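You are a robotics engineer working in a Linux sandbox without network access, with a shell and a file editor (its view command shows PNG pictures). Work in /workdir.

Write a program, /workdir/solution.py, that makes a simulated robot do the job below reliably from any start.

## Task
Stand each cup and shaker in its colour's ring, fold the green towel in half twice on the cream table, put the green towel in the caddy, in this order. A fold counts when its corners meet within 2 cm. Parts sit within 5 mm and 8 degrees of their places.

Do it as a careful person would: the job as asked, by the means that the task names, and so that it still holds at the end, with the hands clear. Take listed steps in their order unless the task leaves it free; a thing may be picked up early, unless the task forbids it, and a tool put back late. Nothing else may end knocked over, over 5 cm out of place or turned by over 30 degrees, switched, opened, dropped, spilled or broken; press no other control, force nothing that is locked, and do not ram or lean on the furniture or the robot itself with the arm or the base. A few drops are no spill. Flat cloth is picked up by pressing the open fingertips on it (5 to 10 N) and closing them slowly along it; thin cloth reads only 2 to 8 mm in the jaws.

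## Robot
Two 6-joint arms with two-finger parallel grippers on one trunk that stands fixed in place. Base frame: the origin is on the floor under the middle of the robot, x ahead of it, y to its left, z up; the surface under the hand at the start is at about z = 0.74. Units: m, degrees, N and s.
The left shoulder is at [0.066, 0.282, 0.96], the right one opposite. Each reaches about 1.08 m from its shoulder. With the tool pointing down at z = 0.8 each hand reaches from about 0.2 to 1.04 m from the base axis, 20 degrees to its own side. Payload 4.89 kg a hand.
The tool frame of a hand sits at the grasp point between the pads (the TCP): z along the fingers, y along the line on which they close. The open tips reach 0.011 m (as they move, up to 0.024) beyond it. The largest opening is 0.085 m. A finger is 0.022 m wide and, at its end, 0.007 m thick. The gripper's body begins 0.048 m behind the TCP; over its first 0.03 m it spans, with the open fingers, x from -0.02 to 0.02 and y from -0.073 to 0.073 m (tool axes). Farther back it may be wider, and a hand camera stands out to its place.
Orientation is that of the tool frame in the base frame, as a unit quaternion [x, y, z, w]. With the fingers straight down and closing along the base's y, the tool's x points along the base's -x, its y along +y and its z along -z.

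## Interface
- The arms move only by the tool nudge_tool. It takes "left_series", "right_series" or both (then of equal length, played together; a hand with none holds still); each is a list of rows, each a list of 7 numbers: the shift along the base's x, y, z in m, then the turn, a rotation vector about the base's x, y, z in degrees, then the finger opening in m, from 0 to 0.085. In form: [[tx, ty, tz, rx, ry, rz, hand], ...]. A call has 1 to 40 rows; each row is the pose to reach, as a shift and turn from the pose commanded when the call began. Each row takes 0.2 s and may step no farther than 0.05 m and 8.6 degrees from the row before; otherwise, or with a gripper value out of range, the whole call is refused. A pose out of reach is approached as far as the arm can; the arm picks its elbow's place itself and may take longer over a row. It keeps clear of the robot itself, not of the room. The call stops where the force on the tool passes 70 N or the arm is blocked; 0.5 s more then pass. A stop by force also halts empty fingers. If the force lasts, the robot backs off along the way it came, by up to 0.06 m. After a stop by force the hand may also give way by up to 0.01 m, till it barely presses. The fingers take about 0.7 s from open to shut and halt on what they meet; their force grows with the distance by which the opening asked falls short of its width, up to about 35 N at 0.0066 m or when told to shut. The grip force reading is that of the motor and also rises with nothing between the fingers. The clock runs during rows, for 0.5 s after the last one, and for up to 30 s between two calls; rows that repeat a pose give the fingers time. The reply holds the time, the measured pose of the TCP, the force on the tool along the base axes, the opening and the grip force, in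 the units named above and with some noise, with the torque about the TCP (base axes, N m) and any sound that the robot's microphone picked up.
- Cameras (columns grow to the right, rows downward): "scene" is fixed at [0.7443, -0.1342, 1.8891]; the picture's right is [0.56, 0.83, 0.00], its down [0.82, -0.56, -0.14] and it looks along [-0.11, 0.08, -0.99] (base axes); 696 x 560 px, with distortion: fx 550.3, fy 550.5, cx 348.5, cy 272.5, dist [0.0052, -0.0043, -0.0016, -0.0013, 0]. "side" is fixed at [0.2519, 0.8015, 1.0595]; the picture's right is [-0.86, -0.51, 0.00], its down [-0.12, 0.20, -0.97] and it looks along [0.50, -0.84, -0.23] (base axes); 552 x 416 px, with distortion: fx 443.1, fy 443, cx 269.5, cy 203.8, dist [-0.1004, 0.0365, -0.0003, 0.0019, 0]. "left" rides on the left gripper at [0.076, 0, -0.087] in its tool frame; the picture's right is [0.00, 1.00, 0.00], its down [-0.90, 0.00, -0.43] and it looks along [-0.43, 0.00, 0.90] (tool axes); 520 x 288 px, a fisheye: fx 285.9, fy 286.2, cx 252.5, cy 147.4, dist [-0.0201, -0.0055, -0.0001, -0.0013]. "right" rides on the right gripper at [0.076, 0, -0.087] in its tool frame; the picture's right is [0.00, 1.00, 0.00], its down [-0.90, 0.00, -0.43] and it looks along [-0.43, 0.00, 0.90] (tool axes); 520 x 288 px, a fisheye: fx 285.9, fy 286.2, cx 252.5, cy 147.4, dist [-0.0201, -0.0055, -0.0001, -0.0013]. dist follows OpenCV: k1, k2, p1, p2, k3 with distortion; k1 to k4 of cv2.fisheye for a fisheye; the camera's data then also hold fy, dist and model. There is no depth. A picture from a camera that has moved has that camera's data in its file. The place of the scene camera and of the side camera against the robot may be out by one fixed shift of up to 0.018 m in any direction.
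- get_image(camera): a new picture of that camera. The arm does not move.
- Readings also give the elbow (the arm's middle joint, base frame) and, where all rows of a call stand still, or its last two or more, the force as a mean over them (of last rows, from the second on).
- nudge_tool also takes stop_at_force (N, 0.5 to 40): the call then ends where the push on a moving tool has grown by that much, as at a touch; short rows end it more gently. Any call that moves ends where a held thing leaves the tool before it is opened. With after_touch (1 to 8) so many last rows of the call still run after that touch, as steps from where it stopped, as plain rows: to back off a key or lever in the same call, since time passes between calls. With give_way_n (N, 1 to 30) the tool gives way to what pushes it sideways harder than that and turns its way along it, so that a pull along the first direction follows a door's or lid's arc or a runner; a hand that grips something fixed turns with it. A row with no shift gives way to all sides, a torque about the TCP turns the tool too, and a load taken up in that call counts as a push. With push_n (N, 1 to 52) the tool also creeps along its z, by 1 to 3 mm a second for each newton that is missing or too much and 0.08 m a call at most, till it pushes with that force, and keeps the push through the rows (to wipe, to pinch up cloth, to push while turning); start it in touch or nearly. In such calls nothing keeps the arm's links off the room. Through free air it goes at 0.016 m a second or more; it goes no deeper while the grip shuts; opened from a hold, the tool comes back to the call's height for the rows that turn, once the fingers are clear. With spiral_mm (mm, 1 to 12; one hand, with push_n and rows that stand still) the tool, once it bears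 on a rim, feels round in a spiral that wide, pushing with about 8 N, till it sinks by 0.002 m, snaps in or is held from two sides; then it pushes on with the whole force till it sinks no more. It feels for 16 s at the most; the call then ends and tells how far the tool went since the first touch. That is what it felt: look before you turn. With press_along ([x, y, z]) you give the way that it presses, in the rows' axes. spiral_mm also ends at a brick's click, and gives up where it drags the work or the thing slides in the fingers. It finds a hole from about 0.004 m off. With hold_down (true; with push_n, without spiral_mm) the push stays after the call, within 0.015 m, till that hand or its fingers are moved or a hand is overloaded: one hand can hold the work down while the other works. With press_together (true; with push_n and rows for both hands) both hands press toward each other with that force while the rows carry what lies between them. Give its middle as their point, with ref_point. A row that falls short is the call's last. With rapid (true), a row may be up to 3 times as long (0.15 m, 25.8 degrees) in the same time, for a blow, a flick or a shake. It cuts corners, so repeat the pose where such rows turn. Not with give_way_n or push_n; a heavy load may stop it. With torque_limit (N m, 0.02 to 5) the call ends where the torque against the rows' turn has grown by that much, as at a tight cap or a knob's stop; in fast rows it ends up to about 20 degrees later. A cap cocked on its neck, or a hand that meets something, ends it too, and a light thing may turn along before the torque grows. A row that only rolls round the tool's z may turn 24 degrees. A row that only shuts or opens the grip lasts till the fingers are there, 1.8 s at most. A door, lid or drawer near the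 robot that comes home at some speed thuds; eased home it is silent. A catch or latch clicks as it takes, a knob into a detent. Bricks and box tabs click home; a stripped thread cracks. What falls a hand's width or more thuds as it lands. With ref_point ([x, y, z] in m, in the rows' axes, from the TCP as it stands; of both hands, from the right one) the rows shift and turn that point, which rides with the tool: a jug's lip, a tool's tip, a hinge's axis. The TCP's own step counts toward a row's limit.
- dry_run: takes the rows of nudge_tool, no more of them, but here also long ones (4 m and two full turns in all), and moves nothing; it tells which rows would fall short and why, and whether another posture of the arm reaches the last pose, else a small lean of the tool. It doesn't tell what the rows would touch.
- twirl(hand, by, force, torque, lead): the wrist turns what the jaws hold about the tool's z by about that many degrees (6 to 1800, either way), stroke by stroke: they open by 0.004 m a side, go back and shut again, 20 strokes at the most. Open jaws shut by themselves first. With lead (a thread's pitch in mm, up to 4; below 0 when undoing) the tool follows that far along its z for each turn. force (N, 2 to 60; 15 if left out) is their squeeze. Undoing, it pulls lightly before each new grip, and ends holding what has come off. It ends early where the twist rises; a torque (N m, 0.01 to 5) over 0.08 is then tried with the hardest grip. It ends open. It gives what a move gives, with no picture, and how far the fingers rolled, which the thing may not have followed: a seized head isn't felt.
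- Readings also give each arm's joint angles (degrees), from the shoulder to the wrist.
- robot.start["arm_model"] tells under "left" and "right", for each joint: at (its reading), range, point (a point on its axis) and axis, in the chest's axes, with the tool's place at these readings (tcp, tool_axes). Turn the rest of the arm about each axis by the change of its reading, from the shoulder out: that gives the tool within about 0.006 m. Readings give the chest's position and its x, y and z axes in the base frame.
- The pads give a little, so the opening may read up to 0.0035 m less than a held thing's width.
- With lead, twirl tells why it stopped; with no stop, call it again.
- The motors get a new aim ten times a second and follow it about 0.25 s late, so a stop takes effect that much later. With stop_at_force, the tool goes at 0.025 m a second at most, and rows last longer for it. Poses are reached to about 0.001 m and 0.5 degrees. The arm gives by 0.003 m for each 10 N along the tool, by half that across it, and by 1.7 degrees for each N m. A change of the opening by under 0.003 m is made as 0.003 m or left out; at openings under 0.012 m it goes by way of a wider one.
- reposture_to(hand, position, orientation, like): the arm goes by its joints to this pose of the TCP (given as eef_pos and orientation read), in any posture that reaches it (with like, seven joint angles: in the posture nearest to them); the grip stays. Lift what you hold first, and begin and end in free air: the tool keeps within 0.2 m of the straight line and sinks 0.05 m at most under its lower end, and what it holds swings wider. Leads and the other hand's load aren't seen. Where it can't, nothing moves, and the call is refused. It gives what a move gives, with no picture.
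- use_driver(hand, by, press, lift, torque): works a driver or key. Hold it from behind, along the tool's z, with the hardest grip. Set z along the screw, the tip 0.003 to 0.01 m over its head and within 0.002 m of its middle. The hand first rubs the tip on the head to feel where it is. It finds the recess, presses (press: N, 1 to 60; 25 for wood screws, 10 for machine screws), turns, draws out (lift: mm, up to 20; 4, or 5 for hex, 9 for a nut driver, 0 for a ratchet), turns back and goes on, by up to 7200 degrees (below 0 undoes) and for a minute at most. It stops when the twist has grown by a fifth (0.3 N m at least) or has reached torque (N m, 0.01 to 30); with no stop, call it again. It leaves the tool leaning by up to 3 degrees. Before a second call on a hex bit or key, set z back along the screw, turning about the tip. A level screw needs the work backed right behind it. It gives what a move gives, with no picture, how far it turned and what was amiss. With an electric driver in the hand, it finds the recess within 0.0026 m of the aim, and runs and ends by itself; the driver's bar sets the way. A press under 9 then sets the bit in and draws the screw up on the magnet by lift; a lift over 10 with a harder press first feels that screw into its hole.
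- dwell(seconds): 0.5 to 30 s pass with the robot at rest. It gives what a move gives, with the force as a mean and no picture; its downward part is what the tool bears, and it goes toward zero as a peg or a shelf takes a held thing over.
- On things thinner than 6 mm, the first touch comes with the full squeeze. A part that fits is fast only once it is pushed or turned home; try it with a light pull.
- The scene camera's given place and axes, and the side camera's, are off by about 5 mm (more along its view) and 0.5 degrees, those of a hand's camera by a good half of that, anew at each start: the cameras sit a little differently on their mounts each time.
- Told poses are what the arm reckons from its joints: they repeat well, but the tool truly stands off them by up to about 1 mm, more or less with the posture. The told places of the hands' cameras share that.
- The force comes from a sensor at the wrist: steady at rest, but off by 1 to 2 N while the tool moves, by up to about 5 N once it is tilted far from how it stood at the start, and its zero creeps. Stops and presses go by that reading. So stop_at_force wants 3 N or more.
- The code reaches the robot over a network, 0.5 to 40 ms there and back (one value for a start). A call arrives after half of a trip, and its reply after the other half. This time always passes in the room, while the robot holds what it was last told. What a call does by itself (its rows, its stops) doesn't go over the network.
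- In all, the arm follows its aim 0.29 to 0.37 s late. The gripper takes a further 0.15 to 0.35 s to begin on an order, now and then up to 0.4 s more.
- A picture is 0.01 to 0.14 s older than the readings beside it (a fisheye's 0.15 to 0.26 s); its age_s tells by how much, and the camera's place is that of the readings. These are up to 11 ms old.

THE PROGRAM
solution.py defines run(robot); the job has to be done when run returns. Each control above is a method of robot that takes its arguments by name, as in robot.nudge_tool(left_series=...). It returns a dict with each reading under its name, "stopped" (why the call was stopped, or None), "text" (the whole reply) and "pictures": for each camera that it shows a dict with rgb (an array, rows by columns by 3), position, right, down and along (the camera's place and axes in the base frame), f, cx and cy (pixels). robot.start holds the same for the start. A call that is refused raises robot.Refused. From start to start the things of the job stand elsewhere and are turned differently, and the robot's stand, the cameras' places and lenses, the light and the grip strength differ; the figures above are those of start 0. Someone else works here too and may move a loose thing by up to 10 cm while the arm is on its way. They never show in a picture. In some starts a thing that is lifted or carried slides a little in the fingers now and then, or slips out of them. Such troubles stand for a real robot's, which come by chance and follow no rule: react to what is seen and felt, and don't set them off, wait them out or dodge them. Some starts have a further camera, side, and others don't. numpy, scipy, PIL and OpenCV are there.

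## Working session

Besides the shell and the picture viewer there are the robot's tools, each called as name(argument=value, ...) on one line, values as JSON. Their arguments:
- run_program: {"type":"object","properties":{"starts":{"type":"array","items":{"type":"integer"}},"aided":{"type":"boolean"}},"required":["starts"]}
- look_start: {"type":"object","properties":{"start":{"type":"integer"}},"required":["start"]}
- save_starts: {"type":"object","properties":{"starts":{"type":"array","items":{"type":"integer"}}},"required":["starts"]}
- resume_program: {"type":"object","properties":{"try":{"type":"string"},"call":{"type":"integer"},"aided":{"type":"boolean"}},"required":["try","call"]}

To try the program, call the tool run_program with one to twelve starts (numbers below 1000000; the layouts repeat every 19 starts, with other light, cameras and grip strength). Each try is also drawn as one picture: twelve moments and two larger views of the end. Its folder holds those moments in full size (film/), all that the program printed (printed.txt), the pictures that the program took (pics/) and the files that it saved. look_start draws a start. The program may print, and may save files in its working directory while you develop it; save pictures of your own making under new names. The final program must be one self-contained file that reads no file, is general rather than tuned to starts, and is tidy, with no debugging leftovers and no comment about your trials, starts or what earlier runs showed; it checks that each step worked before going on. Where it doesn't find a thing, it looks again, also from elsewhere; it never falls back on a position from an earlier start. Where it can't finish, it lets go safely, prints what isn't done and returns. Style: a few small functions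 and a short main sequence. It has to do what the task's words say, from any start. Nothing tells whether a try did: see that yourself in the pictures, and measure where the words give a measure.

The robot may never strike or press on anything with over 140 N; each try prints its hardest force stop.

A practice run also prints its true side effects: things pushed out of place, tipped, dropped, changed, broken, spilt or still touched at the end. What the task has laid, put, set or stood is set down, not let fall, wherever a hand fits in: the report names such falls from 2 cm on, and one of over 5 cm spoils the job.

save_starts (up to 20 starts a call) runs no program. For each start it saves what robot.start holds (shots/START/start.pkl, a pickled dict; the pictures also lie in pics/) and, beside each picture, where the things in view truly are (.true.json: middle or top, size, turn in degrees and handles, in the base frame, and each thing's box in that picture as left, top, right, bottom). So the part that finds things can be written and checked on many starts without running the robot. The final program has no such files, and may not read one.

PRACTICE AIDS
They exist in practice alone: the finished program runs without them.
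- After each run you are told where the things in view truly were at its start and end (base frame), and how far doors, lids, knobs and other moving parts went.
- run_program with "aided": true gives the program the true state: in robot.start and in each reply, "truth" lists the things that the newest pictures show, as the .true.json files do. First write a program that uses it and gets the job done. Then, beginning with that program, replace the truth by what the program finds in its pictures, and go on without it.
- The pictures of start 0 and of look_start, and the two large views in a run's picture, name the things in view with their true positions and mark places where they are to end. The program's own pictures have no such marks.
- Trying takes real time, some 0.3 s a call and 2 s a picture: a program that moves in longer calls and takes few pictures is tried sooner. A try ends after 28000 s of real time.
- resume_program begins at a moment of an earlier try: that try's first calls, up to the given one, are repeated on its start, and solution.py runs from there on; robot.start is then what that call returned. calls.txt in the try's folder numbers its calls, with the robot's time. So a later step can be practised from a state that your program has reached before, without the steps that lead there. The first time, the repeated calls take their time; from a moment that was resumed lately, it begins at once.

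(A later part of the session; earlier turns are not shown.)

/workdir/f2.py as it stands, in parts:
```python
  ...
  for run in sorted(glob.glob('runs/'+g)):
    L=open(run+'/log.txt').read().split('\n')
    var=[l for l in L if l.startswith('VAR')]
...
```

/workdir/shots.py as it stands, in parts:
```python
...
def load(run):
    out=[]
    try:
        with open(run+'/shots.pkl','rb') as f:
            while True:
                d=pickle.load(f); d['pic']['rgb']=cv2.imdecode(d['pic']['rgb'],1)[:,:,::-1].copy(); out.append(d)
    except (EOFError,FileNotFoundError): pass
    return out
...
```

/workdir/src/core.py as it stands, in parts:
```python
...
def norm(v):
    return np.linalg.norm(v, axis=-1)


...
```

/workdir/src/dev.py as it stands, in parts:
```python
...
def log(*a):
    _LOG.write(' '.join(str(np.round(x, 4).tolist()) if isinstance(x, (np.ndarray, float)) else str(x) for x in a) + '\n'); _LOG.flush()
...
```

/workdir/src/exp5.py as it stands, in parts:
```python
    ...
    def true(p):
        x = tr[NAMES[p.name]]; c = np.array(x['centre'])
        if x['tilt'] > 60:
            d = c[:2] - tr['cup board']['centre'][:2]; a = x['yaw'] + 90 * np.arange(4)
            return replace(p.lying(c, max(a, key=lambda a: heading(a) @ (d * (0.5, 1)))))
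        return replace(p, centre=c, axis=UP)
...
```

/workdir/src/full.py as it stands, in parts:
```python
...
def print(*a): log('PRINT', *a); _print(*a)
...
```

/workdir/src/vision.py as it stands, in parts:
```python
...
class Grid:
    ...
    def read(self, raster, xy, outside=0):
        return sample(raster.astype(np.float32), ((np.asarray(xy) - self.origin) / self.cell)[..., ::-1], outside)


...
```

```bash
cd /workdir && ls runs | sed 's/_start.*//' | uniq -c | tr '\n' ' '; echo; grep -H -E '^RES (1|stage 1|tent 1)' runs/02[3-7]_*/log.txt | sed 's/runs\///; s/\/log.txt//' | cut -c1-260
```

```text
      1 002       6 003       3 004       3 005       8 006       1 007       1 008       1 009       8 011       8 012       8 013      12 014      12 015       1 016       1 017       1 018       1 019       1 020       1 021      12 022       1 023       1 024      12 025      12 026      12 027      12 028 
026_start0:RES 1 0.056 5 ol M [0.054, 0.044] F [np.float64(4.0), np.float64(4.3)] [np.float64(3.6), np.float64(4.9)] [14, 12] ideal 21 drawn [[21, 23], [19, 18]] [[20, 15]] left [[3, 7], [1, 3]] [[3, -1]]
026_start0:RES 1 0.056 5 pn M [0.054, 0.092] F [np.float64(4.6), np.float64(4.5)] [np.float64(5.8), np.float64(5.6)] [14, 12] ideal 21 drawn [[16, 19], [13, 18]] [[22, 17]] left [[2, 1], [-2, 1]] [[1, 2]]
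026_start0:RES stage 1 0 ideal 17 drawn [[16, 17], [16, 17]] [[18, 16]] off [-1, 1] w [25, 25]
026_start0:RES stage 1 1 ideal 28 drawn [[16, 30], [18, 19]] [[28, 13]] off [-4, 8] w [4, 4]
026_start1:RES 1 0.068 5 pn M [-0.107, -0.014] F [np.float64(5.0), np.float64(4.7)] [np.float64(7.4), np.float64(7.2)] [14, 14] ideal 27 drawn [[28, 28], [28, 27]] [[27, 26]] left [[11, 10], [11, 9]] [[10, 11]]
026_start1:RES 1 0.056 10 ol M [-0.064, 0.113] F [np.float64(9.7), np.float64(8.8)] [np.float64(9.1), np.float64(9.3)] [13, 13] ideal 21 drawn [[21, 20], [21, 19]] [[21, 19]] left [[-1, -1], [-1, 0]] [[0, 0]]
026_start1:RES stage 1 0 ideal 17 drawn [[17, 18], [17, 17]] [[17, 16]] off [0, 1] w [24, 25]
026_start1:RES stage 1 1 ideal 28 drawn [[17, 21], [17, 21]] [[10, 22]] off [-2, -6] w [11, 12]
026_start10:RES 1 0.056 10 pn M [0.014, 0.092] F [np.float64(9.9), np.float64(9.6)] [np.float64(11.4), np.float64(10.9)] [14, 14] ideal 21 drawn [[18, 21], [21, 21]] [[21, 22]] left [[0, 5], [3, 5]] [[0, 5]]
026_start10:RES 1 0.068 10 pn M [-0.092, 0.149] F [np.float64(9.7), np.float64(7.9)] [np.float64(13.5), np.float64(13.8)] [36, 45] ideal 27 drawn [[14, 15], [14, 15]] [[16, 14]] left [[-1, 0], [0, 1]] [[5, 4]]
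026_start10:RES stage 1 0 ideal 17 drawn [[17, 16], [17, 14]] [[10, 16]] off [1, -3] w [26, 24]
026_start10:RES stage 1 1 ideal 28 drawn [[24, 16], [29, 20]] [[14, 30]] off [4, -8] w [4, 4]
026_start12:RES 1 0.056 10 pn M [-0.141, 0.066] F [np.float64(10.2), np.float64(10.8)] [np.float64(11.0), np.float64(11.7)] [15, 14] ideal 21 drawn [[23, 23], [21, 22]] [[30, 24]] left [[3, 3], [2, 1]] [[7, 6]]
026_start12:RES 1 0.068 10 ol M [-0.208, 0.2] F [np.float64(9.9), np.float64(9.5)] [np.float64(12.1), np.float64(9.5)] [16, 22] ideal 27 drawn [[25, 31], [25, 21]] [[25, 26]] left [[1, 7], [1, -1]] [[-2, -2]]
026_start12:RES stage 1 0 ideal 17 drawn [[17, 16], [17, 17]] [[18, 16]] off [0, 1] w [26, 25]
026_start12:RES stage 1 1 ideal 28 drawn [[20, 20], [19, 20]] [[16, 27]] off [0, -5] w [4, 3]
026_start14:RES 1 0.056 5 pn M [-0.17, 0.106] F [np.float64(4.8), np.float64(3.6)] [np.float64(6.8), np.float64(6.8)] [14, 14] ideal 21 drawn [[16, 16], [24, 21]] [[16, 18]] left [[1, -1], [7, 4]] [[0, 1]]
026_start14:RES 1 0.044 10 pn M [-0.199, 0.099] F [np.float64(9.8), np.float64(8.2)] [np.float64(10.9), np.float64(10.9)] [14, 14] ideal 15 drawn [[13, 13], [13, 14]] [[15, 14]] left [[-1, -1], [-1, 1]] [[4, 1]]
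026_start14:RES stage 1 0 ideal 17 drawn [[16, 16], [16, 16]] [[14, 15]] off [0, 0] w [25, 26]
026_start14:RES stage 1 1 ideal 28 drawn [[22, 17], [25, 16]] [[17, 16]] off [4, 1] w [13, 4]
026_start16:RES 1 0.044 10 pn M [-0.152, 0.101] F [np.float64(10.4), np.float64(9.1)] [np.float64(10.8), np.float64(10.7)] [14, 14] ideal 15 drawn [[17, 18], [16, 17]] [[16, 13]] left [[3, 3], [1, 2]] [[1, 0]]
026_start16:RES 1 0.056 5 pn M [-0.073, 0.04] F [np.float64(4.4), np.float64(5.0)] [np.float64(7.6), np.float64(6.8)] [13, 13] ideal 21 drawn [[15, 15], [15, 15]] [[21, 19]] left [[0, 1], [-1, 1]] [[5, 1]]
026_start16:RES stage 1 0 ideal 17 drawn [[17, 16], [18, 16]] [[16, 16]] off [1, 0] w [24, 23]
026_start16:RES stage 1 1 ideal 28 drawn [[21, 17], [19, 17]] [[14, 29]] off [2, -7] w [5, 4]
026_start5:RES 1 0.056 5 ol M [-0.004, 0.032] F [np.float64(4.5), np.float64(4.4)] [np.float64(5.7), np.float64(5.2)] [13, 13] ideal 21 drawn [[21, 21], [21, 20]] [[18, 17]] left [[2, 4], [2, 4]] [[2, 4]]
026_start5:RES 1 0.056 5 ol M [0.087, 0.032] F [np.float64(4.7), np.float64(4.7)] [np.float64(4.7), np.float64(5.5)] [14, 14] ideal 21 drawn [[19, 19], [18, 18]] [[21, 20]] left [[5, 3], [3, 1]] [[3, 6]]
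026_start5:RES stage 1 0 ideal 17 drawn [[14, 17], [14, 17]] [[16, 16]] off [-1, 0] w [24, 24]
026_start5:RES stage 1 1 ideal 28 drawn [[14, 19], [13, 18]] [[30, 28]] off [-2, 1] w [12, 4]
026_start6:RES 1 0.068 5 pn M [-0.091, -0.02] F [np.float64(4.5), np.float64(3.1)] [np.float64(6.4), np.float64(6.5)] [13, 14] ideal 27 drawn [[27, 29], [27, 28]] [[32, 27]] left [[9, 11], [9, 11]] [[11, 9]]
026_start6:RES 1 0.056 10 pn M [0.109, 0.1] F [np.float64(8.5), np.float64(8.0)] [np.float64(11.0), np.float64(11.3)] [14, 14] ideal 21 drawn [[18, 21], [18, 20]] [[23, 20]] left [[1, -1], [0, -1]] [[-1, 0]]
026_start6:RES stage 1 0 ideal 17 drawn [[16, 18], [16, 17]] [[16, 16]] off [-1, 0] w [24, 24]
026_start6:RES stage 1 1 ideal 28 drawn [[26, 26], [25, 26]] [[22, 14]] off [0, 4] w [4, 12]
026_start9:RES 1 0.044 10 ol M [0.07, -0.007] F [np.float64(10.0), np.float64(9.2)] [np.float64(9.6), np.float64(8.4)] [12, 12] ideal 15 drawn [[17, 17], [17, 16]] [[16, 16]] left [[1, 2], [1, 2]] [[1, 1]]
026_start9:RES 1 0.068 5 pn M [0.098, -0.043] F [np.float64(4.7), np.float64(3.2)] [np.float64(6.6), np.float64(6.2)] [13, 11] ideal 27 drawn [[28, 28], [28, 28]] [[29, 28]] left [[12, 11], [12, 12]] [[11, 11]]
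026_start9:RES stage 1 0 ideal 17 drawn [[17, 18], [17, 17]] [[18, 16]] off [0, 1] w [24, 26]
026_start9:RES stage 1 1 ideal 28 drawn [[21, 21], [21, 21]] [[22, 21]] off [0, 0] w [5, 6]
027_start0:RES tent 1 True w [3, 4] drawn [[38, 41], [37, 36]] true was [[-164, -167, 170, 172]] now [[-128, -131, 129, 131]] drawn [[36, 36, 40, 41]]
027_start1:RES tent 1 True w [2, 4] drawn [[29, 29], [31, 32]] true was [[-164, -170, 167, 170]] now [[-130, -141, 142, 133]] drawn [[34, 28, 25, 37]]
027_start11:RES tent 1 False w [2, 2] drawn [[20, 34], [47, 30]] true was [[-174, -169, 169, 163]] now [[-154, -139, 132, 137]] drawn [[20, 30, 37, 27]]
027_start15:RES tent 1 True w [4, 4] drawn [[41, 37], [33, 35]] true was [[169, 162, -165, -168]] now [[132, 125, -127, -130]] drawn [[36, 38, 38, 38]]
027_start17:RES tent 1 True w [6, 5] drawn [[40, 38], [35, 37]] true was [[-165, -169, 168, 169]] now [[-125, -130, 131, 130]] drawn [[40, 39, 37, 39]]
027_start18:RES tent 1 True w [5, 5] drawn [[39, 46], [35, 36]] true was [[172, 160, -168, -150]] now [[124, 107, -127, -112]] drawn [[48, 53, 41, 37]]
027_start18:RES tent 1 True w [2, 3] drawn [[43, 41], [39, 34]] true was [[160, 148, -146, -155]] now [[128, 111, -106, -113]] drawn [[32, 37, 39, 42]]
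027_start3:RES tent 1 True w [6, 5] drawn [[36, 34], [37, 38]] true was [[166, 164, -165, -168]] now [[129, 132, -129, -133]] drawn [[37, 32, 36, 35]]
027_start4:RES tent 1 True w [6, 4] drawn [[39, 40], [41, 40]] true was [[171, 168, -162, -167]] now [[131, 128, -127, -130]] drawn [[40, 40, 35, 36]]
027_start5:RES tent 1 True w [5, 5] drawn [[36, 37], [37, 35]] true was [[-167, -168, 168, 163]] now [[-128, -129, 131, 124]] drawn [[39, 39, 37, 40]]
027_start6:RES tent 1 True w [3, 4] drawn [[38, 33], [31, 35]] true was [[-167, -167, 171, 167]] now [[-129, -134, 139, 130]] drawn [[38, 33, 32, 37]]
027_start9:RES tent 1 True w [2, 3] drawn [[35, 37], [35, 35]] true was [[-160, -168, 168, 171]] now [[-125, -134, 132, 133]] drawn [[35, 34, 36, 38]]
```

```bash
cd /workdir && python3 - <<'E'
import json,glob
f=sorted(glob.glob('shots/0/pics/*true.json'))
print(f)
d=json.load(open(f[0]))
for x in (d if isinstance(d,list) else d.get('things',d)):
    if 'towel' in x['name']: print(json.dumps(x))
E
ls runs/028_start69; tail -5 runs/028_start69/calls.txt; grep -n "T/fold" runs/028_start69/log.txt | head -30
```

```text
['shots/0/pics/000_left.true.json', 'shots/0/pics/000_right.true.json', 'shots/0/pics/000_scene.true.json', 'shots/0/pics/000_side.true.json']
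{"name": "green towel", "centre": [0.666, 0.052, 0.762], "corners": [[0.562, 0.011, 0.753], [0.753, -0.022, 0.742], [0.751, 0.119, 0.763], [0.605, 0.182, 0.741]], "top_z": 0.814, "own_corners": [[0.666, 0.12, 0.741], [0.765, -0.012, 0.743], [0.693, 0.018, 0.794], [0.605, 0.182, 0.741]], "lies_open": 0.24, "box": [22, 1, 159, 159]}
calls.txt
film
film.png
log.txt
pics
printed.txt
room.pkl
shots.pkl
solution.py
757 1472.4 s dwell
758 1472.4 s get_image
759 1474.7 s nudge_tool
760 1475.7 s dwell
761 1480.2 s nudge_tool
640:== T/fold   0 
641:== T/fold/pinch  {left: , right: } 
652:#420 pic scene T/fold [[0.269, 0.012, 0.786], [0.294, -0.015, 0.775], [0.527, 0.221, 0.774], [0.508, 0.24, 0.79]] 0.11
657:#424 pic scene T/fold [[0.364, -0.077, 0.747], [0.362, -0.081, 0.741], [0.605, 0.152, 0.741], [0.608, 0.152, 0.741]] 0.51
658:#425 pic left T/fold [[0.364, -0.077, 0.747], [0.362, -0.081, 0.741], [0.605, 0.152, 0.741], [0.608, 0.152, 0.741]] 0.51
659:#426 pic right T/fold [[0.364, -0.077, 0.747], [0.362, -0.081, 0.741], [0.605, 0.152, 0.741], [0.608, 0.152, 0.741]] 0.51
665:#431 pic left T/fold [[0.364, -0.077, 0.746], [0.362, -0.081, 0.741], [0.605, 0.152, 0.741], [0.608, 0.152, 0.741]] 0.51
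666:#432 pic right T/fold [[0.364, -0.077, 0.746], [0.362, -0.081, 0.741], [0.605, 0.152, 0.741], [0.608, 0.152, 0.741]] 0.51
668:== T/fold   1 
669:== T/fold/pinch  {left: , right: } 
680:#443 pic scene T/fold [[0.244, 0.062, 0.798], [0.226, -0.119, 0.696], [0.239, -0.129, 0.687], [0.283, 0.051, 0.784]] 0.13
685:#447 pic scene T/fold [[0.391, 0.06, 0.749], [0.3, -0.126, 0.746], [0.288, -0.122, 0.747], [0.397, 0.057, 0.745]] 0.31
686:#448 pic left T/fold [[0.391, 0.06, 0.749], [0.3, -0.126, 0.746], [0.288, -0.122, 0.748], [0.397, 0.057, 0.745]] 0.31
687:#449 pic right T/fold [[0.391, 0.06, 0.749], [0.3, -0.126, 0.746], [0.288, -0.122, 0.748], [0.397, 0.057, 0.745]] 0.31
693:#454 pic left T/fold [[0.391, 0.06, 0.749], [0.3, -0.126, 0.746], [0.288, -0.122, 0.747], [0.397, 0.057, 0.745]] 0.32
694:#455 pic right T/fold [[0.391, 0.06, 0.749], [0.3, -0.126, 0.746], [0.288, -0.122, 0.747], [0.397, 0.057, 0.745]] 0.32
801:== T/fold   0 
802:== T/fold/pinch  {left: , right: } 
812:#548 pic scene T/fold [[0.517, 0.239, 0.786], [0.526, 0.219, 0.774], [0.3, -0.022, 0.774], [0.278, 0.012, 0.787]] 0.09
817:#552 pic scene T/fold [[0.61, 0.153, 0.741], [0.602, 0.151, 0.741], [0.361, -0.08, 0.741], [0.372, -0.074, 0.754]] 0.5
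818:#553 pic left T/fold [[0.61, 0.153, 0.741], [0.602, 0.151, 0.741], [0.361, -0.08, 0.741], [0.372, -0.074, 0.754]] 0.5
819:#554 pic right T/fold [[0.61, 0.153, 0.741], [0.602, 0.151, 0.741], [0.361, -0.08, 0.741], [0.372, -0.074, 0.754]] 0.5
825:#559 pic left T/fold [[0.61, 0.153, 0.741], [0.602, 0.151, 0.741], [0.361, -0.08, 0.741], [0.372, -0.074, 0.754]] 0.52
826:#560 pic right T/fold [[0.61, 0.153, 0.741], [0.602, 0.151, 0.741], [0.361, -0.08, 0.741], [0.372, -0.074, 0.754]] 0.52
828:== T/fold   1 
829:== T/fold/pinch  {left: , right: } 
840:#571 pic scene T/fold [[0.294, 0.063, 0.783], [0.271, 0.057, 0.779], [0.265, 0.062, 0.781], [0.251, 0.059, 0.816]] 0.09
845:#575 pic scene T/fold [[0.404, 0.063, 0.742], [0.388, 0.06, 0.742], [0.381, 0.063, 0.742], [0.409, 0.064, 0.757]] 0.26
846:#576 pic left T/fold [[0.404, 0.063, 0.742], [0.388, 0.06, 0.742], [0.381, 0.063, 0.742], [0.409, 0.064, 0.757]] 0.26
847:#577 pic right T/fold [[0.404, 0.063, 0.742], [0.388, 0.06, 0.742], [0.381, 0.063, 0.742], [0.409, 0.064, 0.757]] 0.26
```

```bash
cd /workdir && for r in 025 026 027; do for d in runs/${r}_start*; do echo "== $d $(grep -h ^VAR $d/log.txt)"; grep -E '^(RES tent|NOTE hang|STATE [12]|MISHAP|STOW|RES stage 1 1)' $d/log.txt | cut -c1-130; done; done | grep -v "^RES tent 0" | head -230; grep -n "def fold_again" -B42 -A16 runs/027_start0/solution.py | head -120
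```

```text
== runs/025_start0 VAR D1 (2, 1) [9, 0, 0]
VAR A2 (3, 0) [4, 3, 0]
VAR B (2, 1) [3, 6, 1]
VAR C (3, 0) [3, 13, 0]
VAR B (2, 1) [2, 0, 4]
VAR full B (np.float64(0.0105), np.float64(0.0205))
STATE 1 area 0.99 [0, 5, 8, 15] [0, -17, 10, 4] true [18, 28, 289, 331, 316, 304] z [9, 2, 9, 4]
STATE 2 area 1.03 [7, 3, 1, 3] [-3, 0, -1, 6] true [29, 6, 25, 20, 22, 19] z [4, 11, 4, 0]
== runs/025_start1 VAR D2 (2, 1) [9, 0, 0]
VAR D2 (3, 0) [4, 0, 6]
VAR A1 (2, 1) [8, 3, 0]
VAR B (3, 0) [4, 0, 8]
VAR A2 (2, 1) [7, 0, 0]
VAR full A3 (np.float64(0.0245), np.float64(0.0065))
STATE 1 area 0.91 [20, 6, 5, 4] [1, -39, 9, -8] true [13, 11, 319, 333, 328, 325] z [2, 0, 0, 3]
STATE 2 area 0.90 [26, 12, 4, 6] [6, -14, -14, -11] true [9, 48, 40, 30, 33, 47] z [8, 4, 0, 15]
== runs/025_start10 
== runs/025_start12 VAR D1 (2, 1) [-13, 0, 0]
VAR A1 (3, 0) [6, 6, 0]
VAR D2 (2, 1) [4, 0, 0]
VAR A2 (3, 0) [-6, 19, 3]
VAR A2 (2, 1) [5, 2, 0]
VAR full B (np.float64(0.0105), np.float64(0.0205))
STATE 1 area 0.95 [18, 8, 1, 16] [3, -41, 10, 9] true [31, 43, 260, 334, 303, 291] z [3, 0, 5, 9]
== runs/025_start14 
== runs/025_start16 VAR D1 (2, 1) [10, 0, 0]
VAR D1 (3, 0) [4, 4, 0]
== runs/025_start2 VAR C (2, 1) [8, 0, 0]
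VAR A3 (3, 0) [5, 11, 2]
VAR full B (np.float64(0.0105), np.float64(0.0205))
STATE 1 area 0.99 [3, 7, 4, 12] [1, -2, 6, -7] true [24, 19, 333, 291, 314, 310] z [3, 3, 8, 9]
STATE 2 area 1.00 [7, 0, 12, 6] [-7, -2, -2, 5] true [41, 5, 47, 40, 47, 41] z [5, 31, 0, 2]
== runs/025_start5 VAR A1 (2, 1) [-9, 0, 0]
VAR A3 (3, 0) [6, 0, 0]
VAR A3 (2, 1) [3, 0, 3]
VAR D1 (3, 0) [3, 5, 0]
VAR A1 (2, 1) [-9, 0, 0]
VAR full B (np.float64(0.0105), np.float64(0.0205))
STATE 1 area 1.03 [4, 17, 3, 0] [4, 4, 7, 1] true [29, 16, 287, 319, 292, 315] z [10, 0, 0, 5]
STATE 2 area 1.12 [32, 11, 6, 20] [11, 5, 22, 7] true [189, 117, 191, 61, 218, 58] z [11, 0, 4, 12]
== runs/025_start6 VAR C (2, 1) [-13, 0, 0]
VAR full B (np.float64(0.0105), np.float64(0.0205))
STATE 1 area 1.02 [7, 9, 3, 4] [8, -13, 13, 6] true [18, 6, 316, 328, 314, 331] z [7, 0, 0, 6]
STATE 2 area 1.03 [4, 3, 7, 7] [-8, 7, -8, 10] true [23, 13, 28, 39, 35, 39] z [9, 3, 4, 3]
== runs/025_start7 VAR B (2, 1) [8, 0, 0]
VAR A3 (3, 0) [5, 7, 0]
VAR C (2, 1) [5, 0, 1]
VAR D2 (3, 0) [7, 3, 0]
VAR A3 (2, 1) [-8, 0, 0]
VAR C (3, 0) [5, 1, 0]
VAR full B (np.float64(0.0105), np.float64(0.0205))
STATE 1 area 0.94 [3, 10, 2, 2] [2, -12, 9, -26] true [49, 45, 334, 241, 289, 286] z [2, 7, 0, 0]
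== runs/025_start8 VAR A3 (2, 1) [5, 0, 0]
VAR A2 (3, 0) [2, 2, 0]
VAR D2 (2, 1) [9, 0, 0]
VAR D2 (3, 0) [9, 0, 0]
VAR A3 (2, 1) [2, 4, 1]
VAR C (3, 0) [7, 0, 1]
VAR full B (np.float64(0.0105), np.float64(0.0205))
STATE 1 area 0.99 [3, 3, 6, 5] [-1, -7, 9, -7] true [21, 30, 332, 298, 319, 313] z [0, 6, 25, 1]
STATE 2 area 1.03 [4, 6, 9, 11] [0, 2, -3, 12] true [14, 24, 17, 25, 24, 24] z [3, 12, 0, 9]
== runs/025_start9 VAR A3 (3, 0) [6, 9, 0]
VAR D1 (2, 1) [2, 2, 0]
VAR C (3, 0) [6, 3, 0]
VAR D2 (2, 1) [5, 5, 5]
VAR D2 (3, 0) [3, 6, 11]
VAR full B (np.float64(0.0105), np.float64(0.0205))
STATE 1 area 1.00 [2, 1, 4, 7] [0, -5, 10, -7] true [16, 36, 332, 287, 296, 323] z [6, 5, 6, 0]
== runs/026_start0 
NOTE hang [[-5, -176, -209], [19, -169, -211], [4, 168, -209], [0, 155, -228]]
STATE 1 area 1.01 [9, 7, 0, 2] [7, -1, 0, -1] true [17, 32, 336, 336, 343, 330] z [5, 0, 0, 0]
RES stage 1 1 ideal 28 drawn [[16, 30], [18, 19]] [[28, 13]] off [-4, 8] w [4, 4]
NOTE hang [[-19, 109, -155], [-8, 93, -159], [-6, 89, -162], [4, 122, -138]]
STATE 2 area 1.06 [15, 17, 6, 2] [20, 2, 3, 4] true [20, 50, 34, 3, 22, 49] z [4, 2, 0, 0]
STOW [24, 50, 30, 5, 21, 53] [[0, 4, 4], [-9, -18, 0], [-10, -14, -2], [18, 28, -1]]
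== runs/026_start1 
NOTE hang [[-11, -171, -210], [18, -169, -211], [12, 166, -212], [-8, 165, -210]]
STATE 1 area 1.01 [4, 6, 2, 2] [1, -1, 1, 4] true [3, 4, 338, 337, 337, 338] z [3, 0, 0, 2]
RES stage 1 1 ideal 28 drawn [[17, 21], [17, 21]] [[10, 22]] off [-2, -6] w [11, 12]
NOTE hang [[-24, 108, -160], [-9, 26, -200], [3, 24, -200], [19, 112, -143]]
STATE 2 area 1.21 [81, 14, 3, 4] [28, 4, -12, 95] true [102, 115, 30, 16, 99, 122] z [1, 1, 0, 0]
STOW [108, 139, 31, 16, 123, 125] [[27, 46, -14], [-38, -35, 15], [-44, -48, 22], [56, 38, -22]]
== runs/026_start10 
NOTE hang [[12, -170, -214], [-1, -164, -215], [2, 174, -210], [21, 164, -228]]
STATE 1 area 1.01 [13, 5, 0, 2] [14, -11, 1, 0] true [5, 15, 334, 339, 343, 330] z [3, 5, 1, 0]
RES stage 1 1 ideal 28 drawn [[24, 16], [29, 20]] [[14, 30]] off [4, -8] w [4, 4]
NOTE hang [[-10, 116, -159], [-26, 121, -139], [-1, 103, -158], [-3, 105, -161]]
STATE 2 area 1.08 [4, 27, 12, 7] [15, 11, 2, 8] true [16, 8, 15, 23, 22, 21] z [6, 8, 0, 1]
STOW [17, 6, 9, 15, 8, 20] [[-5, 3, 3], [12, 2, 4], [-1, -1, -3], [-6, -4, -2]]
== runs/026_start12 
NOTE hang [[-15, -161, -224], [19, -154, -229], [-3, 180, -205], [-18, 170, -227]]
STATE 1 area 0.99 [12, 7, 0, 1] [14, -12, -2, -5] true [10, 25, 334, 336, 345, 326] z [2, 0, 0, 0]
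RES stage 1 1 ideal 28 drawn [[20, 20], [19, 20]] [[16, 27]] off [0, -5] w [4, 3]
NOTE hang [[-17, 109, -156], [1, 93, -161], [9, 86, -162], [17, 112, -141]]
STATE 2 area 1.05 [5, 0, 18, 4] [-21, 12, 4, 16] true [17, 35, 28, 9, 25, 34] z [1, 1, 0, 0]
STOW [19, 48, 30, 5, 24, 45] [[-6, 7, 0], [-9, -12, 1], [-8, -17, -1], [21, 21, 0]]
== runs/026_start14 
NOTE hang [[11, -181, -216], [-13, -164, -210], [10, 157, -212], [10, 149, -228]]
STATE 1 area 0.99 [13, 10, 1, 1] [11, -13, 1, -4] true [25, 19, 327, 335, 342, 320] z [0, 20, 0, 0]
RES stage 1 1 ideal 28 drawn [[22, 17], [25, 16]] [[17, 16]] off [4, 1] w [13, 4]
NOTE hang [[2, 106, -166], [-10, 121, -136], [5, 112, -157], [4, 106, -166]]
STATE 2 area 1.04 [10, 7, 2, 5] [2, 4, -13, 13] true [30, 14, 3, 17, 15, 30] z [3, 5, 0, 1]
STOW [26, 12, 3, 19, 11, 28] [[-8, -2, 1], [18, 3, 2], [0, 4, -3], [-9, -4, -1]]
== runs/026_start16 
NOTE hang [[-10, -185, -208], [9, -181, -210], [12, 151, -228], [-6, 150, -228]]
STATE 1 area 1.01 [4, 6, 4, 1] [1, 2, -4, 3] true [2, 3, 338, 337, 338, 337] z [2, 0, 0, 1]
RES stage 1 1 ideal 28 drawn [[21, 17], [19, 17]] [[14, 29]] off [2, -7] w [5, 4]
NOTE hang [[-14, 128, -152], [-7, 122, -161], [-4, 115, -161], [5, 112, -159]]
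STATE 2 area 1.02 [4, 2, 2, 2] [1, -1, -3, 2] true [6, 8, 17, 8, 11, 16] z [5, 4, 2, 0]
STOW [8, 6, 5, 3, 9, 8] [[4, 2, 3], [-4, 1, 1], [-3, -2, -1], [3, -1, -2]]
== runs/026_start2 
NOTE hang [[-9, -166, -210], [18, -196, -209], [26, 119, -269], [-5, 167, -211]]
STATE 1 area 1.02 [31, 10, 14, 6] [34, -19, 0, 17] true [41, 76, 334, 337, 296, 374] z [4, 0, 0, 0]
== runs/026_start5 
NOTE hang [[5, -162, -226], [26, -159, -227], [17, 175, -210], [2, 170, -219]]
STATE 1 area 1.01 [9, 7, 2, 1] [6, -1, -1, -1] true [3, 15, 332, 337, 337, 332] z [3, 0, 0, 1]
RES stage 1 1 ideal 28 drawn [[14, 19], [13, 18]] [[30, 28]] off [-2, 1] w [12, 4]
NOTE hang [[-26, 100, -158], [-35, -6, -200], [11, 37, -200], [8, 114, -144]]
STATE 2 area 1.16 [5, 48, 6, 9] [-18, 56, 10, 6] true [105, 82, 36, 71, 59, 139] z [1, 0, 0, 0]
STOW [101, 135, 47, 19, 91, 142] [[23, 22, -21], [-40, -42, 24], [-45, -28, 12], [62, 48, -14]]
== runs/026_start6 
NOTE hang [[-5, -170, -226], [15, -170, -212], [14, 166, -211], [-5, 162, -226]]
STATE 1 area 1.01 [4, 6, 4, 2] [5, -5, 5, -6] true [25, 21, 333, 337, 335, 337] z [3, 0, 0, 2]
RES stage 1 1 ideal 28 drawn [[26, 26], [25, 26]] [[22, 14]] off [0, 4] w [4, 12]
NOTE hang [[-23, 115, -137], [-10, 92, -143], [-4, 102, -142], [14, 122, -138]]
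STATE 2 area 1.01 [8, 16, 1, 3] [16, -4, -2, -4] true [25, 26, 14, 10, 15, 36] z [4, 1, 1, 0]
STOW [27, 38, 30, 21, 11, 57] [[2, 1, 2], [-3, -26, 1], [-7, -5, 0], [7, 30, -2]]
== runs/026_start7 
NOTE hang [[12, -172, -221], [-10, -170, -227], [-21, 165, -227], [2, 150, -226]]
STATE 1 area 0.96 [1, 5, 2, 1] [-3, -12, 6, -14] true [74, 29, 313, 331, 342, 303] z [0, 4, 0, 0]
== runs/026_start8 
NOTE hang [[-16, -163, -210], [14, -190, -214], [19, 127, -269], [-8, 170, -212]]
STATE 1 area 1.03 [31, 5, 1, 13] [34, -28, 1, 28] true [36, 72, 336, 336, 301, 371] z [3, 0, 0, 0]
== runs/026_start9 
NOTE hang [[-15, -177, -218], [26, -170, -226], [18, 159, -228], [0, 158, -229]]
STATE 1 area 1.02 [2, 2, 2, 1] [2, -2, 5, 1] true [7, 7, 337, 335, 337, 335] z [6, 0, 0, 1]
RES stage 1 1 ideal 28 drawn [[21, 21], [21, 21]] [[22, 21]] off [0, 0] w [5, 6]
NOTE hang [[-25, 114, -140], [-8, 113, -143], [-3, 114, -144], [7, 116, -143]]
STATE 2 area 1.04 [3, 3, 5, 7] [-2, 4, 6, 3] true [7, 10, 16, 1, 8, 12] z [10, 3, 2, 0]
STOW [10, 10, 16, 2, 11, 12] [[1, -3, 8], [-3, -2, -1], [-2, 0, -2], [6, 6, -4]]
== runs/027_start0 VAR [30, 30] [0.048, 0.046] {0: False, 1: False}
NOTE hang [[-14, -165, -243], [9, -169, -247], [3, 167, -247], [-6, 168, -244]]
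STATE 1 False area 1.03 [3, 13, 3, 5] [6, 8, 6, 2] true [3, 4, 336, 337, 334, 339] z [1, 0, 0, 2]
RES tent 1 True w [3, 4] drawn [[38, 41], [37, 36]] true was [[-164, -167, 170, 172]] now [[-128, -131, 129, 131]] drawn [[36, 36,
NOTE hang [[-32, 113, -170], [-8, 115, -177], [3, 115, -177], [10, 117, -172]]
STATE 2 True area 1.03 [8, 2, 2, 3] [2, 3, 2, 4] true [3, 16, 19, 5, 5, 20] z [4, 2, 0, 0]
STOW [5, 17, 20, 4, 7, 21] [[-1, -6, 3], [-5, -4, 0], [-3, -1, -2], [10, 9, -2]]
== runs/027_start1 VAR [30, 52] [0.048, 0.046] {0: False, 1: True}
NOTE hang [[-24, -164, -241], [21, -165, -245], [6, 168, -242], [-10, 168, -246]]
STATE 1 True area 1.02 [3, 7, 3, 4] [4, 0, 4, 6] true [8, 5, 334, 337, 331, 339] z [5, 0, 0, 1]
RES tent 1 True w [2, 4] drawn [[29, 29], [31, 32]] true was [[-164, -170, 167, 170]] now [[-130, -141, 142, 133]] drawn [[34, 28,
STATE 1 False area 0.79 [5, 5, 6, 4] [-3, -50, 5, -49] true [118, 122, 333, 335, 356, 353] z [2, 0, 0, 2]
MISHAP the towel's corners do not meet
== runs/027_start11 VAR [30, 52] [0.048, 0.051] {0: False, 1: False}
NOTE hang [[17, -172, -239], [-11, -167, -245], [-6, 170, -244], [14, 161, -245]]
STATE 1 False area 0.98 [8, 10, 0, 1] [13, -11, 6, -8] true [11, 8, 337, 338, 343, 332] z [0, 6, 1, 0]
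RES tent 1 False w [2, 2] drawn [[20, 34], [47, 30]] true was [[-174, -169, 169, 163]] now [[-154, -139, 132, 137]] drawn [[20, 30
STATE 1 False area 0.21 [16, 0, 19, 4] [-148, -165, -145, -123] true [12, 10, 332, 330, 333, 330] z [0, 5, 1, 0]
MISHAP the arms were stopped on their way
== runs/027_start13 VAR [30, 30] [0.048, 0.046] {0: False, 1: False}
MISHAP the towel lies in a heap
== runs/027_start15 VAR [30, 52] [0.048, 0.046] {0: False, 1: False}
NOTE hang [[17, 166, -246], [-15, 163, -241], [-12, -167, -241], [16, -167, -246]]
STATE 1 True area 0.98 [11, 8, 0, 1] [8, -10, 4, -8] true [20, 11, 337, 327, 333, 331] z [0, 19, 10, 0]
RES tent 1 True w [4, 4] drawn [[41, 37], [33, 35]] true was [[169, 162, -165, -168]] now [[132, 125, -127, -130]] drawn [[36, 38,
NOTE hang [[-6, 100, -178], [18, 101, -168], [-23, 100, -170], [-8, 100, -178]]
STATE 2 False area 1.04 [8, 12, 10, 6] [5, 7, 6, 4] true [21, 11, 3, 17, 11, 22] z [0, 0, 9, 2]
STOW [24, 13, 3, 21, 14, 25] [[-7, -3, -3], [13, 10, -4], [2, -3, 8], [-7, -5, -1]]
== runs/027_start17 VAR [30, 30] [0.048, 0.051] {0: False, 1: False}
NOTE hang [[-15, -166, -244], [19, -167, -245], [12, 166, -245], [-7, 166, -245]]
STATE 1 True area 1.02 [3, 6, 3, 1] [6, -1, 6, 2] true [6, 3, 335, 337, 333, 338] z [3, 0, 0, 1]
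RES tent 1 True w [6, 5] drawn [[40, 38], [35, 37]] true was [[-165, -169, 168, 169]] now [[-125, -130, 131, 130]] drawn [[40, 39,
NOTE hang [[-21, 114, -173], [-9, 115, -182], [-8, 114, -183], [9, 115, -177]]
STATE 2 True area 1.04 [2, 7, 6, 6] [-1, 8, 3, 5] true [7, 18, 13, 4, 9, 18] z [6, 2, 0, 0]
STOW [10, 18, 12, 2, 12, 16] [[3, -2, 4], [-6, -2, 0], [-7, -3, -2], [8, 6, -3]]
== runs/027_start18 VAR [30, 52] [0.048, 0.051] {0: False, 1: True}
NOTE hang [[14, 171, -245], [-3, 159, -244], [-12, -170, -245], [24, -161, -242]]
STATE 1 False area 0.97 [7, 5, 1, 1] [11, -12, 2, -12] true [14, 31, 322, 328, 340, 310] z [0, 3, 16, 0]
RES tent 1 True w [5, 5] drawn [[39, 46], [35, 36]] true was [[172, 160, -168, -150]] now [[124, 107, -127, -112]] drawn [[48, 53,
STATE 1 False area 0.91 [13, 13, 3, 0] [10, -23, 2, -23] true [15, 27, 316, 297, 311, 303] z [0, 2, 1, 0]
RES tent 1 True w [2, 3] drawn [[43, 41], [39, 34]] true was [[160, 148, -146, -155]] now [[128, 111, -106, -113]] drawn [[32, 37,
NOTE hang [[9, 109, -175], [14, 87, -164], [-34, 66, -162], [4, 92, -168]]
STATE 2 False area 0.93 [7, 15, 10, 7] [-12, 9, -30, 5] true [38, 50, 7, 51, 54, 41] z [2, 0, 5, 0]
MISHAP the towel's corners do not meet
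== runs/027_start3 VAR [30, 30] [0.048, 0.051] {0: False, 1: False}
NOTE hang [[9, 165, -248], [-13, 166, -245], [-15, -167, -242], [17, -168, -246]]
STATE 1 False area 0.97 [16, 7, 1, 1] [3, -9, 5, -7] true [24, 7, 334, 330, 331, 333] z [0, 24, 5, 1]
RES tent 1 True w [6, 5] drawn [[36, 34], [37, 38]] true was [[166, 164, -165, -168]] now [[129, 132, -129, -133]] drawn [[37, 32,
NOTE hang [[1, 109, -182], [7, 111, -175], [-28, 111, -171], [-8, 110, -182]]
STATE 2 False area 1.02 [7, 16, 1, 4] [9, 6, -13, 11] true [19, 11, 4, 15, 12, 21] z [0, 0, 8, 3]
STOW [20, 18, 3, 10, 17, 22] [[-8, -3, -1], [9, 7, -3], [7, 1, 5], [-9, -5, 1]]
== runs/027_start4 VAR [30, 52] [0.048, 0.051] {0: False, 1: False}
NOTE hang [[89, 129, -221], [84, 131, -221], [-16, -162, -237], [17, -165, -245]]
STATE 1 True area 0.99 [4, 6, 1, 3] [3, -8, 9, -2] true [8, 13, 337, 330, 333, 335] z [0, 6, 12, 0]
RES tent 1 True w [6, 4] drawn [[39, 40], [41, 40]] true was [[171, 168, -162, -167]] now [[131, 128, -127, -130]] drawn [[40, 40,
NOTE hang [[4, 102, -182], [7, 109, -173], [-36, 101, -169], [-10, 105, -182]]
STATE 2 False area 1.04 [9, 11, 13, 6] [3, 5, 7, 9] true [20, 15, 3, 18, 17, 21] z [0, 0, 14, 2]
STOW [24, 21, 2, 18, 22, 25] [[-9, -5, -4], [10, 11, -4], [7, -1, 10], [-9, -6, -2]]
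== runs/027_start5 VAR [30, 30] [0.048, 0.046] {0: True, 1: False}
NOTE hang [[-6, -168, -243], [15, -168, -245], [13, 167, -245], [-4, 162, -245]]
STATE 1 True area 1.03 [4, 8, 3, 4] [2, 5, 6, 6] true [5, 5, 330, 336, 335, 331] z [5, 0, 0, 1]
RES tent 1 True w [5, 5] drawn [[36, 37], [37, 35]] true was [[-167, -168, 168, 163]] now [[-128, -129, 131, 124]] drawn [[39, 39,
NOTE hang [[-25, 114, -173], [-15, 116, -176], [-14, 115, -178], [-7, 112, -170]]
STATE 2 True area 1.03 [7, 2, 6, 5] [3, 3, 1, 6] true [5, 21, 22, 2, 7, 21] z [9, 4, 2, 3]
STOW [9, 22, 17, 1, 10, 22] [[0, -4, 4], [-7, -3, -2], [-7, -2, -3], [13, 8, 0]]
== runs/027_start6 VAR [30, 52] [0.048, 0.046] {0: False, 1: False}
NOTE hang [[-16, -168, -243], [11, -168, -247], [15, 167, -244], [2, 163, -247]]
STATE 1 True area 1.01 [4, 8, 1, 1] [8, 0, 3, -4] true [8, 13, 334, 338, 338, 334] z [2, 0, 0, 0]
RES tent 1 True w [3, 4] drawn [[38, 33], [31, 35]] true was [[-167, -167, 171, 167]] now [[-129, -134, 139, 130]] drawn [[38, 33,
NOTE hang [[-15, 111, -172], [-38, -23, -204], [11, 65, -205], [-1, 108, -172]]
STATE 2 False area 1.13 [57, 9, 5, 5] [13, 5, -6, 53] true [131, 88, 13, 52, 79, 140] z [3, 1, 0, 0]
MISHAP the towel's corners do not meet
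== runs/027_start9 VAR [30, 30] [0.048, 0.051] {0: False, 1: True}
NOTE hang [[-14, -161, -243], [14, -170, -245], [8, 165, -245], [-9, 168, -247]]
STATE 1 True area 1.02 [2, 5, 3, 1] [6, -2, 6, 4] true [9, 5, 331, 335, 327, 339] z [3, 0, 0, 2]
RES tent 1 True w [2, 3] drawn [[35, 37], [35, 35]] true was [[-160, -168, 168, 171]] now [[-125, -134, 132, 133]] drawn [[35, 34,
STATE 1 False area 0.38 [38, 4, 19, 1] [5, -80, -79, -90] true [283, 250, 315, 334, 437, 351] z [247, 0, 0, 234]
MISHAP the towel's corners do not meet
1609-                      for h, view in zip(HANDS, room.look(*HANDS))])
1610-    if EVEN(room, folds, drawn, sides, spots, np.ptp(drawn, axis=1).max() < 0.011 and drawn.min() > 0.025
1611-            and len(holding(room)) == 2 and max(map(room.width, HANDS)) < 0.008):
1612-        return True
1613-    release(room, HANDS)
1614-    return False
1615-
1616-
1617-def smooth(room, outline):
1618-    """Presses a hand on each half of the doubled towel and draws them apart."""
1619-    near, far = outline.long_sides()["right"]
1620-    outward = {h: SIDE[h] * unit(far - near) for h in HANDS}
1621-    spots = {h: edge_pinch(outline.centre + 0.1 * outward[h], -outward[h], FULL_OPEN) for h in HANDS}
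1622-    hover(room, spots)
1623-    press(room, spots, 4.0)
1624-    room.move({h: [shifted(room.at[h], 0.06 * outward[h])] for h in HANDS}, step=0.005, push_n=4.0)
1625-    room.at = {h: room.measured(h) for h in HANDS}
1626-
1627-
1628-def lay_doubled(room, folds):
1629-    """Lifts the towel by the held ends of its halving line, and trails both halves onto the table."""
1630-    way, half, span = FOLD_WAYS[folds], SIZES[folds][0] / 2, span_of(room)
1631-    centre = np.array([max(room.table[0] - 0.12, 0.56) - 0.08 * folds, lane(room)])
1632-    hang = half - 0.015
1633-    lay(room, [pair(room, centre + (hang - half / 2 - back) * heading(way), z, span, way, FOLD_LEANS[folds] * ramp(z, 0.88, 0.79))
1634-               for back, z in trailing(hang)])
1635-    BEFORE_RELEASE(room, way)
1636-    release(room, HANDS)
1637-    return checked(room, centre, folds + 1)
1638-
1639-
1640-def fold_once(room):
1641-    spot = turn_over(room, look_at_towel(room, spread(room)))
1642-    for _ in range(6):
1643-        outline = look_at_towel(room, spot)
1644-        if not is_shaped(outline, 0, 0.014, 1.3 * FLAP):
1645-            spot = turn_over(room, outline)
1646-        elif lift_by_middle(room, outline, 0):
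1647-            return lay_doubled(room, 0)
1648-    raise Mishap("the towel does not come to lie flat")
1649-
1650-
1651:def fold_again(room, outline):
1652-    for _ in range(4):
1653-        if lift_by_middle(room, outline, 1):
1654-            return lay_doubled(room, 1)
1655-        smooth(room, outline)
1656-        outline = checked(room, outline.centre, 1)
1657-    raise Mishap("the doubled towel was not caught in its middle")
1658-
1659-
1660-def stow(room, outline):
1661-    """Draws the folded towel by its closed corner over the caddy's wall into the compartment."""
1662-    corners, half, inset = outline.corners(), np.array(SIZES[2][::-1]) * (0.5, -0.5), 0.02
1663-    way = room.caddy.yaw + bearing(half)
1664-    lead = np.argmax(corners @ heading(-45))
1665-    inward = unit(unit(corners[(lead + 1) % 4] - corners[lead]) + unit(corners[lead - 1] - corners[lead]))
1666-    aim = bearing(inward) + wrap(way - bearing(corners[lead] - corners[lead - 2]))
1667-    room.park("left")
```

```bash
cd /workdir && cat > f2b.py <<'E'
import sys,re,glob,numpy as np,ast
def unit(v): return v/np.linalg.norm(v)
rows=[]
for g in sys.argv[1:]:
  for run in sorted(glob.glob('runs/'+g)):
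    L=open(run+'/log.txt').read().split('\n')
    for i,l in enumerate(L):
        if not l.startswith('NOTE hang'): continue
        h=np.array(ast.literal_eval(l[10:]))
        if h[:,2].mean()<-225 and abs(h[:,1]).mean()>140: continue
        # back to the closing call
        j=i
        while j>0:
            w=re.findall(r'\| (l|r) \[([^\]]*)\] F\[([^\]]*)\] w([\d.]+)',L[j])
            if len(w)==2 and float(w[0][3])>0.03: break
            j-=1
        P={a:np.array(eval(b)) for a,b,_,_ in w}; W0=float(w[0][3])
        ws=[]
        for m in L[j+1:i]:
            w=re.findall(r'\| (l|r) \[([^\]]*)\] F\[([^\]]*)\] w([\d.]+)',m)
            if len(w)==2: ws.append((round(float(w[0][3])*1e3,1),np.linalg.norm(np.array(eval(w[0][1]))-np.array(eval(w[1][1])))*1e3, np.array(eval(w[0][2]))-np.array(eval(w[1][2]))))
        k=j
        while not (' pic ' in L[k] and '[[' in L[k]): k-=1
        c=np.array(ast.literal_eval(re.search(r'\[\[.*\]\]',L[k]).group(0)))
        if np.linalg.norm(c[0]-c[1])>0.06: continue
        v=unit(P['l'][:2]-P['r'][:2]); u=np.array([v[1],-v[0]])
        lay=sorted([(0,3),(1,2)],key=lambda e:c[list(e),2].mean())
        out=[]
        for e in lay:
            a,b=c[e[0],:2],c[e[1],:2]; n=unit(np.array([-(b-a)[1],(b-a)[0]])); n*=np.sign(n@v)
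            out.append('%s inset %5.1f along %5.1f len %3.0f'%(e,1e3*(a-P['l'][:2])@n,1e3*((a+b)/2-P['l'][:2])@u,1e3*np.linalg.norm(a-b)))
        miss=(h[:,1]<70).sum()>=2
        print(run[5:].ljust(12),'MISS' if miss else 'ok  ','w0 %.0f'%(W0*1e3),'low',out[0],'| top',out[1],'| span %.0f'%(1e3*np.linalg.norm(P['l']-P['r'])),[(a,round(b)) for a,b,_ in ws[:1]+ws[-1:]],np.round(ws[-1][2],1))
E
python3 f2b.py '026_*' '027_*' '028_*' | sort -k2,2
```

```text
026_start1   MISS w0 56 low (1, 2) inset  12.6 along  -0.6 len 284 | top (0, 3) inset  14.4 along  -0.2 len 284 | span 207 [(12.1, 206), (11.2, 207)] [ 0.7 -3.   0.7]
026_start5   MISS w0 56 low (1, 2) inset   7.7 along   1.1 len 295 | top (0, 3) inset  14.0 along  -2.1 len 287 | span 205 [(11.9, 205), (11.9, 205)] [-0.4 -0.3 -0.2]
027_start6   MISS w0 46 low (1, 2) inset   1.1 along   1.6 len 338 | top (0, 3) inset  11.0 along  -0.2 len 334 | span 206 [(2.9, 205), (2.9, 206)] [-1.1 -1.3  0.3]
026_start0   ok   w0 55 low (1, 2) inset  -9.9 along   2.8 len 298 | top (0, 3) inset  15.1 along  -2.2 len 290 | span 204 [(3.5, 204), (3.5, 204)] [ 0.1 -1.7  0.2]
026_start6   ok   w0 56 low (1, 2) inset  -7.1 along  -0.8 len 285 | top (0, 3) inset  16.2 along   0.2 len 279 | span 200 [(4.0, 200), (3.6, 200)] [-0.5 -0.1  0.3]
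026_start9   ok   w0 56 low (1, 2) inset   9.6 along   0.9 len 274 | top (0, 3) inset  13.1 along   0.3 len 275 | span 205 [(4.9, 205), (4.9, 205)] [ 0.6 -0.5 -0.2]
027_start0   ok   w0 46 low (1, 2) inset   8.4 along   1.3 len 337 | top (0, 3) inset  10.1 along   3.8 len 336 | span 212 [(2.7, 212), (2.7, 212)] [0.2 0.  0.6]
027_start3   ok   w0 51 low (0, 3) inset   8.7 along  -1.4 len 334 | top (1, 2) inset   9.4 along  -0.7 len 329 | span 200 [(6.5, 200), (6.0, 200)] [ 0.4  0.2 -0.9]
027_start4   ok   w0 52 low (0, 3) inset   7.5 along   2.0 len 337 | top (1, 2) inset   9.6 along   2.6 len 330 | span 202 [(6.7, 202), (6.4, 203)] [-0.5 -0.6  0.1]
027_start5   ok   w0 47 low (1, 2) inset   9.2 along  -0.0 len 336 | top (0, 3) inset  11.3 along  -2.2 len 330 | span 213 [(5.4, 213), (5.1, 213)] [-0.3 -0.7 -0.9]
028_start61  MISS w0 52 low (0, 3) inset  12.2 along  -0.6 len 332 | top (1, 2) inset  17.4 along  -4.0 len 335 | span 194 [(4.8, 193), (2.4, 194)] [ 0.8 -2.4 -0.1]
028_start61  MISS w0 52 low (1, 2) inset  18.3 along  -4.2 len 337 | top (0, 3) inset  15.3 along  -0.8 len 336 | span 207 [(3.1, 206), (2.9, 208)] [ 1.6 -2.1 -0.8]
028_start64  MISS w0 52 low (1, 2) inset   9.9 along   1.0 len 334 | top (0, 3) inset  13.8 along  -2.8 len 328 | span 202 [(5.1, 201), (2.4, 201)] [ 0.6 -1.8 -0.4]
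028_start65  MISS w0 51 low (0, 3) inset   3.4 along  -3.0 len 334 | top (1, 2) inset  16.5 along  -0.5 len 338 | span 194 [(2.3, 194), (2.3, 194)] [ 3.1 -0.2  2.2]
028_start65  MISS w0 52 low (1, 2) inset   4.0 along   2.3 len 335 | top (0, 3) inset  16.4 along  -7.0 len 328 | span 199 [(2.3, 199), (2.3, 200)] [ 3.1 -1.1  2.2]
028_start69  MISS w0 51 low (1, 2) inset  16.0 along  -1.6 len 337 | top (0, 3) inset  15.7 along   1.6 len 335 | span 202 [(2.3, 201), (2.3, 201)] [-1.5 -1.7  3.9]
028_start75  MISS w0 52 low (0, 3) inset   7.8 along   8.3 len 321 | top (1, 2) inset  16.2 along   1.4 len 330 | span 201 [(2.3, 200), (2.3, 201)] [-0.2 -1.5 -0.3]
026_start10  ok   w0 56 low (0, 3) inset  16.1 along  -5.3 len 297 | top (1, 2) inset  12.2 along   3.6 len 299 | span 199 [(4.8, 199), (4.0, 199)] [-0.6 -0.2 -0.5]
026_start12  ok   w0 55 low (1, 2) inset  -3.8 along   6.4 len 300 | top (0, 3) inset  12.0 along  -6.8 len 288 | span 197 [(9.2, 197), (3.5, 197)] [ 0.3 -0.6 -0.5]
026_start14  ok   w0 56 low (0, 3) inset  13.8 along  -5.1 len 297 | top (1, 2) inset  10.5 along   5.1 len 292 | span 198 [(12.0, 198), (8.8, 198)] [ 0.  -0.3  0.3]
026_start16  ok   w0 56 low (1, 2) inset  13.5 along  -0.1 len 300 | top (0, 3) inset  14.3 along  -0.0 len 298 | span 208 [(5.3, 207), (4.8, 208)] [-0.2 -0.1 -0.9]
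027_start15  ok   w0 46 low (0, 3) inset   6.9 along   0.3 len 337 | top (1, 2) inset   8.3 along  -1.2 len 327 | span 198 [(3.6, 198), (3.6, 199)] [ 1.3 -1.7 -0.2]
027_start17  ok   w0 51 low (1, 2) inset   9.4 along  -0.6 len 337 | top (0, 3) inset  12.6 along   1.8 len 334 | span 208 [(5.9, 208), (4.3, 209)] [ 0.9 -1.3  0.5]
027_start18  ok   w0 51 low (0, 3) inset   8.5 along   2.5 len 316 | top (1, 2) inset  -8.6 along   1.1 len 297 | span 185 [(3.2, 185), (2.4, 186)] [-0.1  0.5 -0.2]
028_start57  ok   w0 52 low (0, 3) inset   1.7 along  -1.6 len 337 | top (1, 2) inset  10.9 along   1.9 len 337 | span 198 [(4.5, 199), (4.5, 199)] [ 1.5 -1.3 -1.8]
028_start59  ok   w0 51 low (0, 3) inset   9.9 along  -1.8 len 337 | top (1, 2) inset  17.7 along   6.0 len 333 | span 190 [(8.0, 190), (4.4, 190)] [1.1 0.1 0.5]
028_start59  ok   w0 52 low (1, 2) inset  10.0 along  -0.3 len 338 | top (0, 3) inset  17.4 along   0.7 len 334 | span 203 [(5.2, 202), (4.8, 203)] [0.5 0.5 0. ]
028_start61  ok   w0 51 low (0, 3) inset  15.1 along   0.0 len 334 | top (1, 2) inset  18.8 along  -3.3 len 332 | span 199 [(5.3, 199), (2.4, 200)] [ 1.7 -1.7 -0.9]
028_start62  ok   w0 51 low (0, 3) inset   3.9 along  -3.1 len 333 | top (1, 2) inset  11.6 along   4.3 len 332 | span 202 [(8.3, 202), (5.0, 203)] [-0.2  1.7  0.8]
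028_start62  ok   w0 51 low (1, 2) inset  14.1 along   0.2 len 337 | top (0, 3) inset  12.4 along   3.4 len 335 | span 211 [(7.3, 211), (5.6, 212)] [-1.1  2.4  0.7]
028_start64  ok   w0 51 low (1, 2) inset   8.3 along  -1.0 len 337 | top (0, 3) inset  14.0 along  -5.3 len 334 | span 205 [(3.3, 204), (2.7, 204)] [ 0.3 -0.4 -1.1]
028_start67  ok   w0 52 low (1, 2) inset  12.7 along  -0.3 len 337 | top (0, 3) inset  10.2 along   1.4 len 332 | span 212 [(2.9, 212), (2.6, 213)] [-2.8  1.8  3.1]
028_start69  ok   w0 52 low (1, 2) inset  18.8 along  -2.6 len 334 | top (0, 3) inset  15.2 along   7.0 len 329 | span 203 [(6.5, 203), (2.9, 203)] [-1.3 -2.1  3.5]
028_start70  ok   w0 52 low (0, 3) inset   6.3 along   0.6 len 336 | top (1, 2) inset  17.3 along  -1.2 len 335 | span 191 [(3.9, 191), (3.6, 191)] [ 1.7 -2.9  1.2]
```

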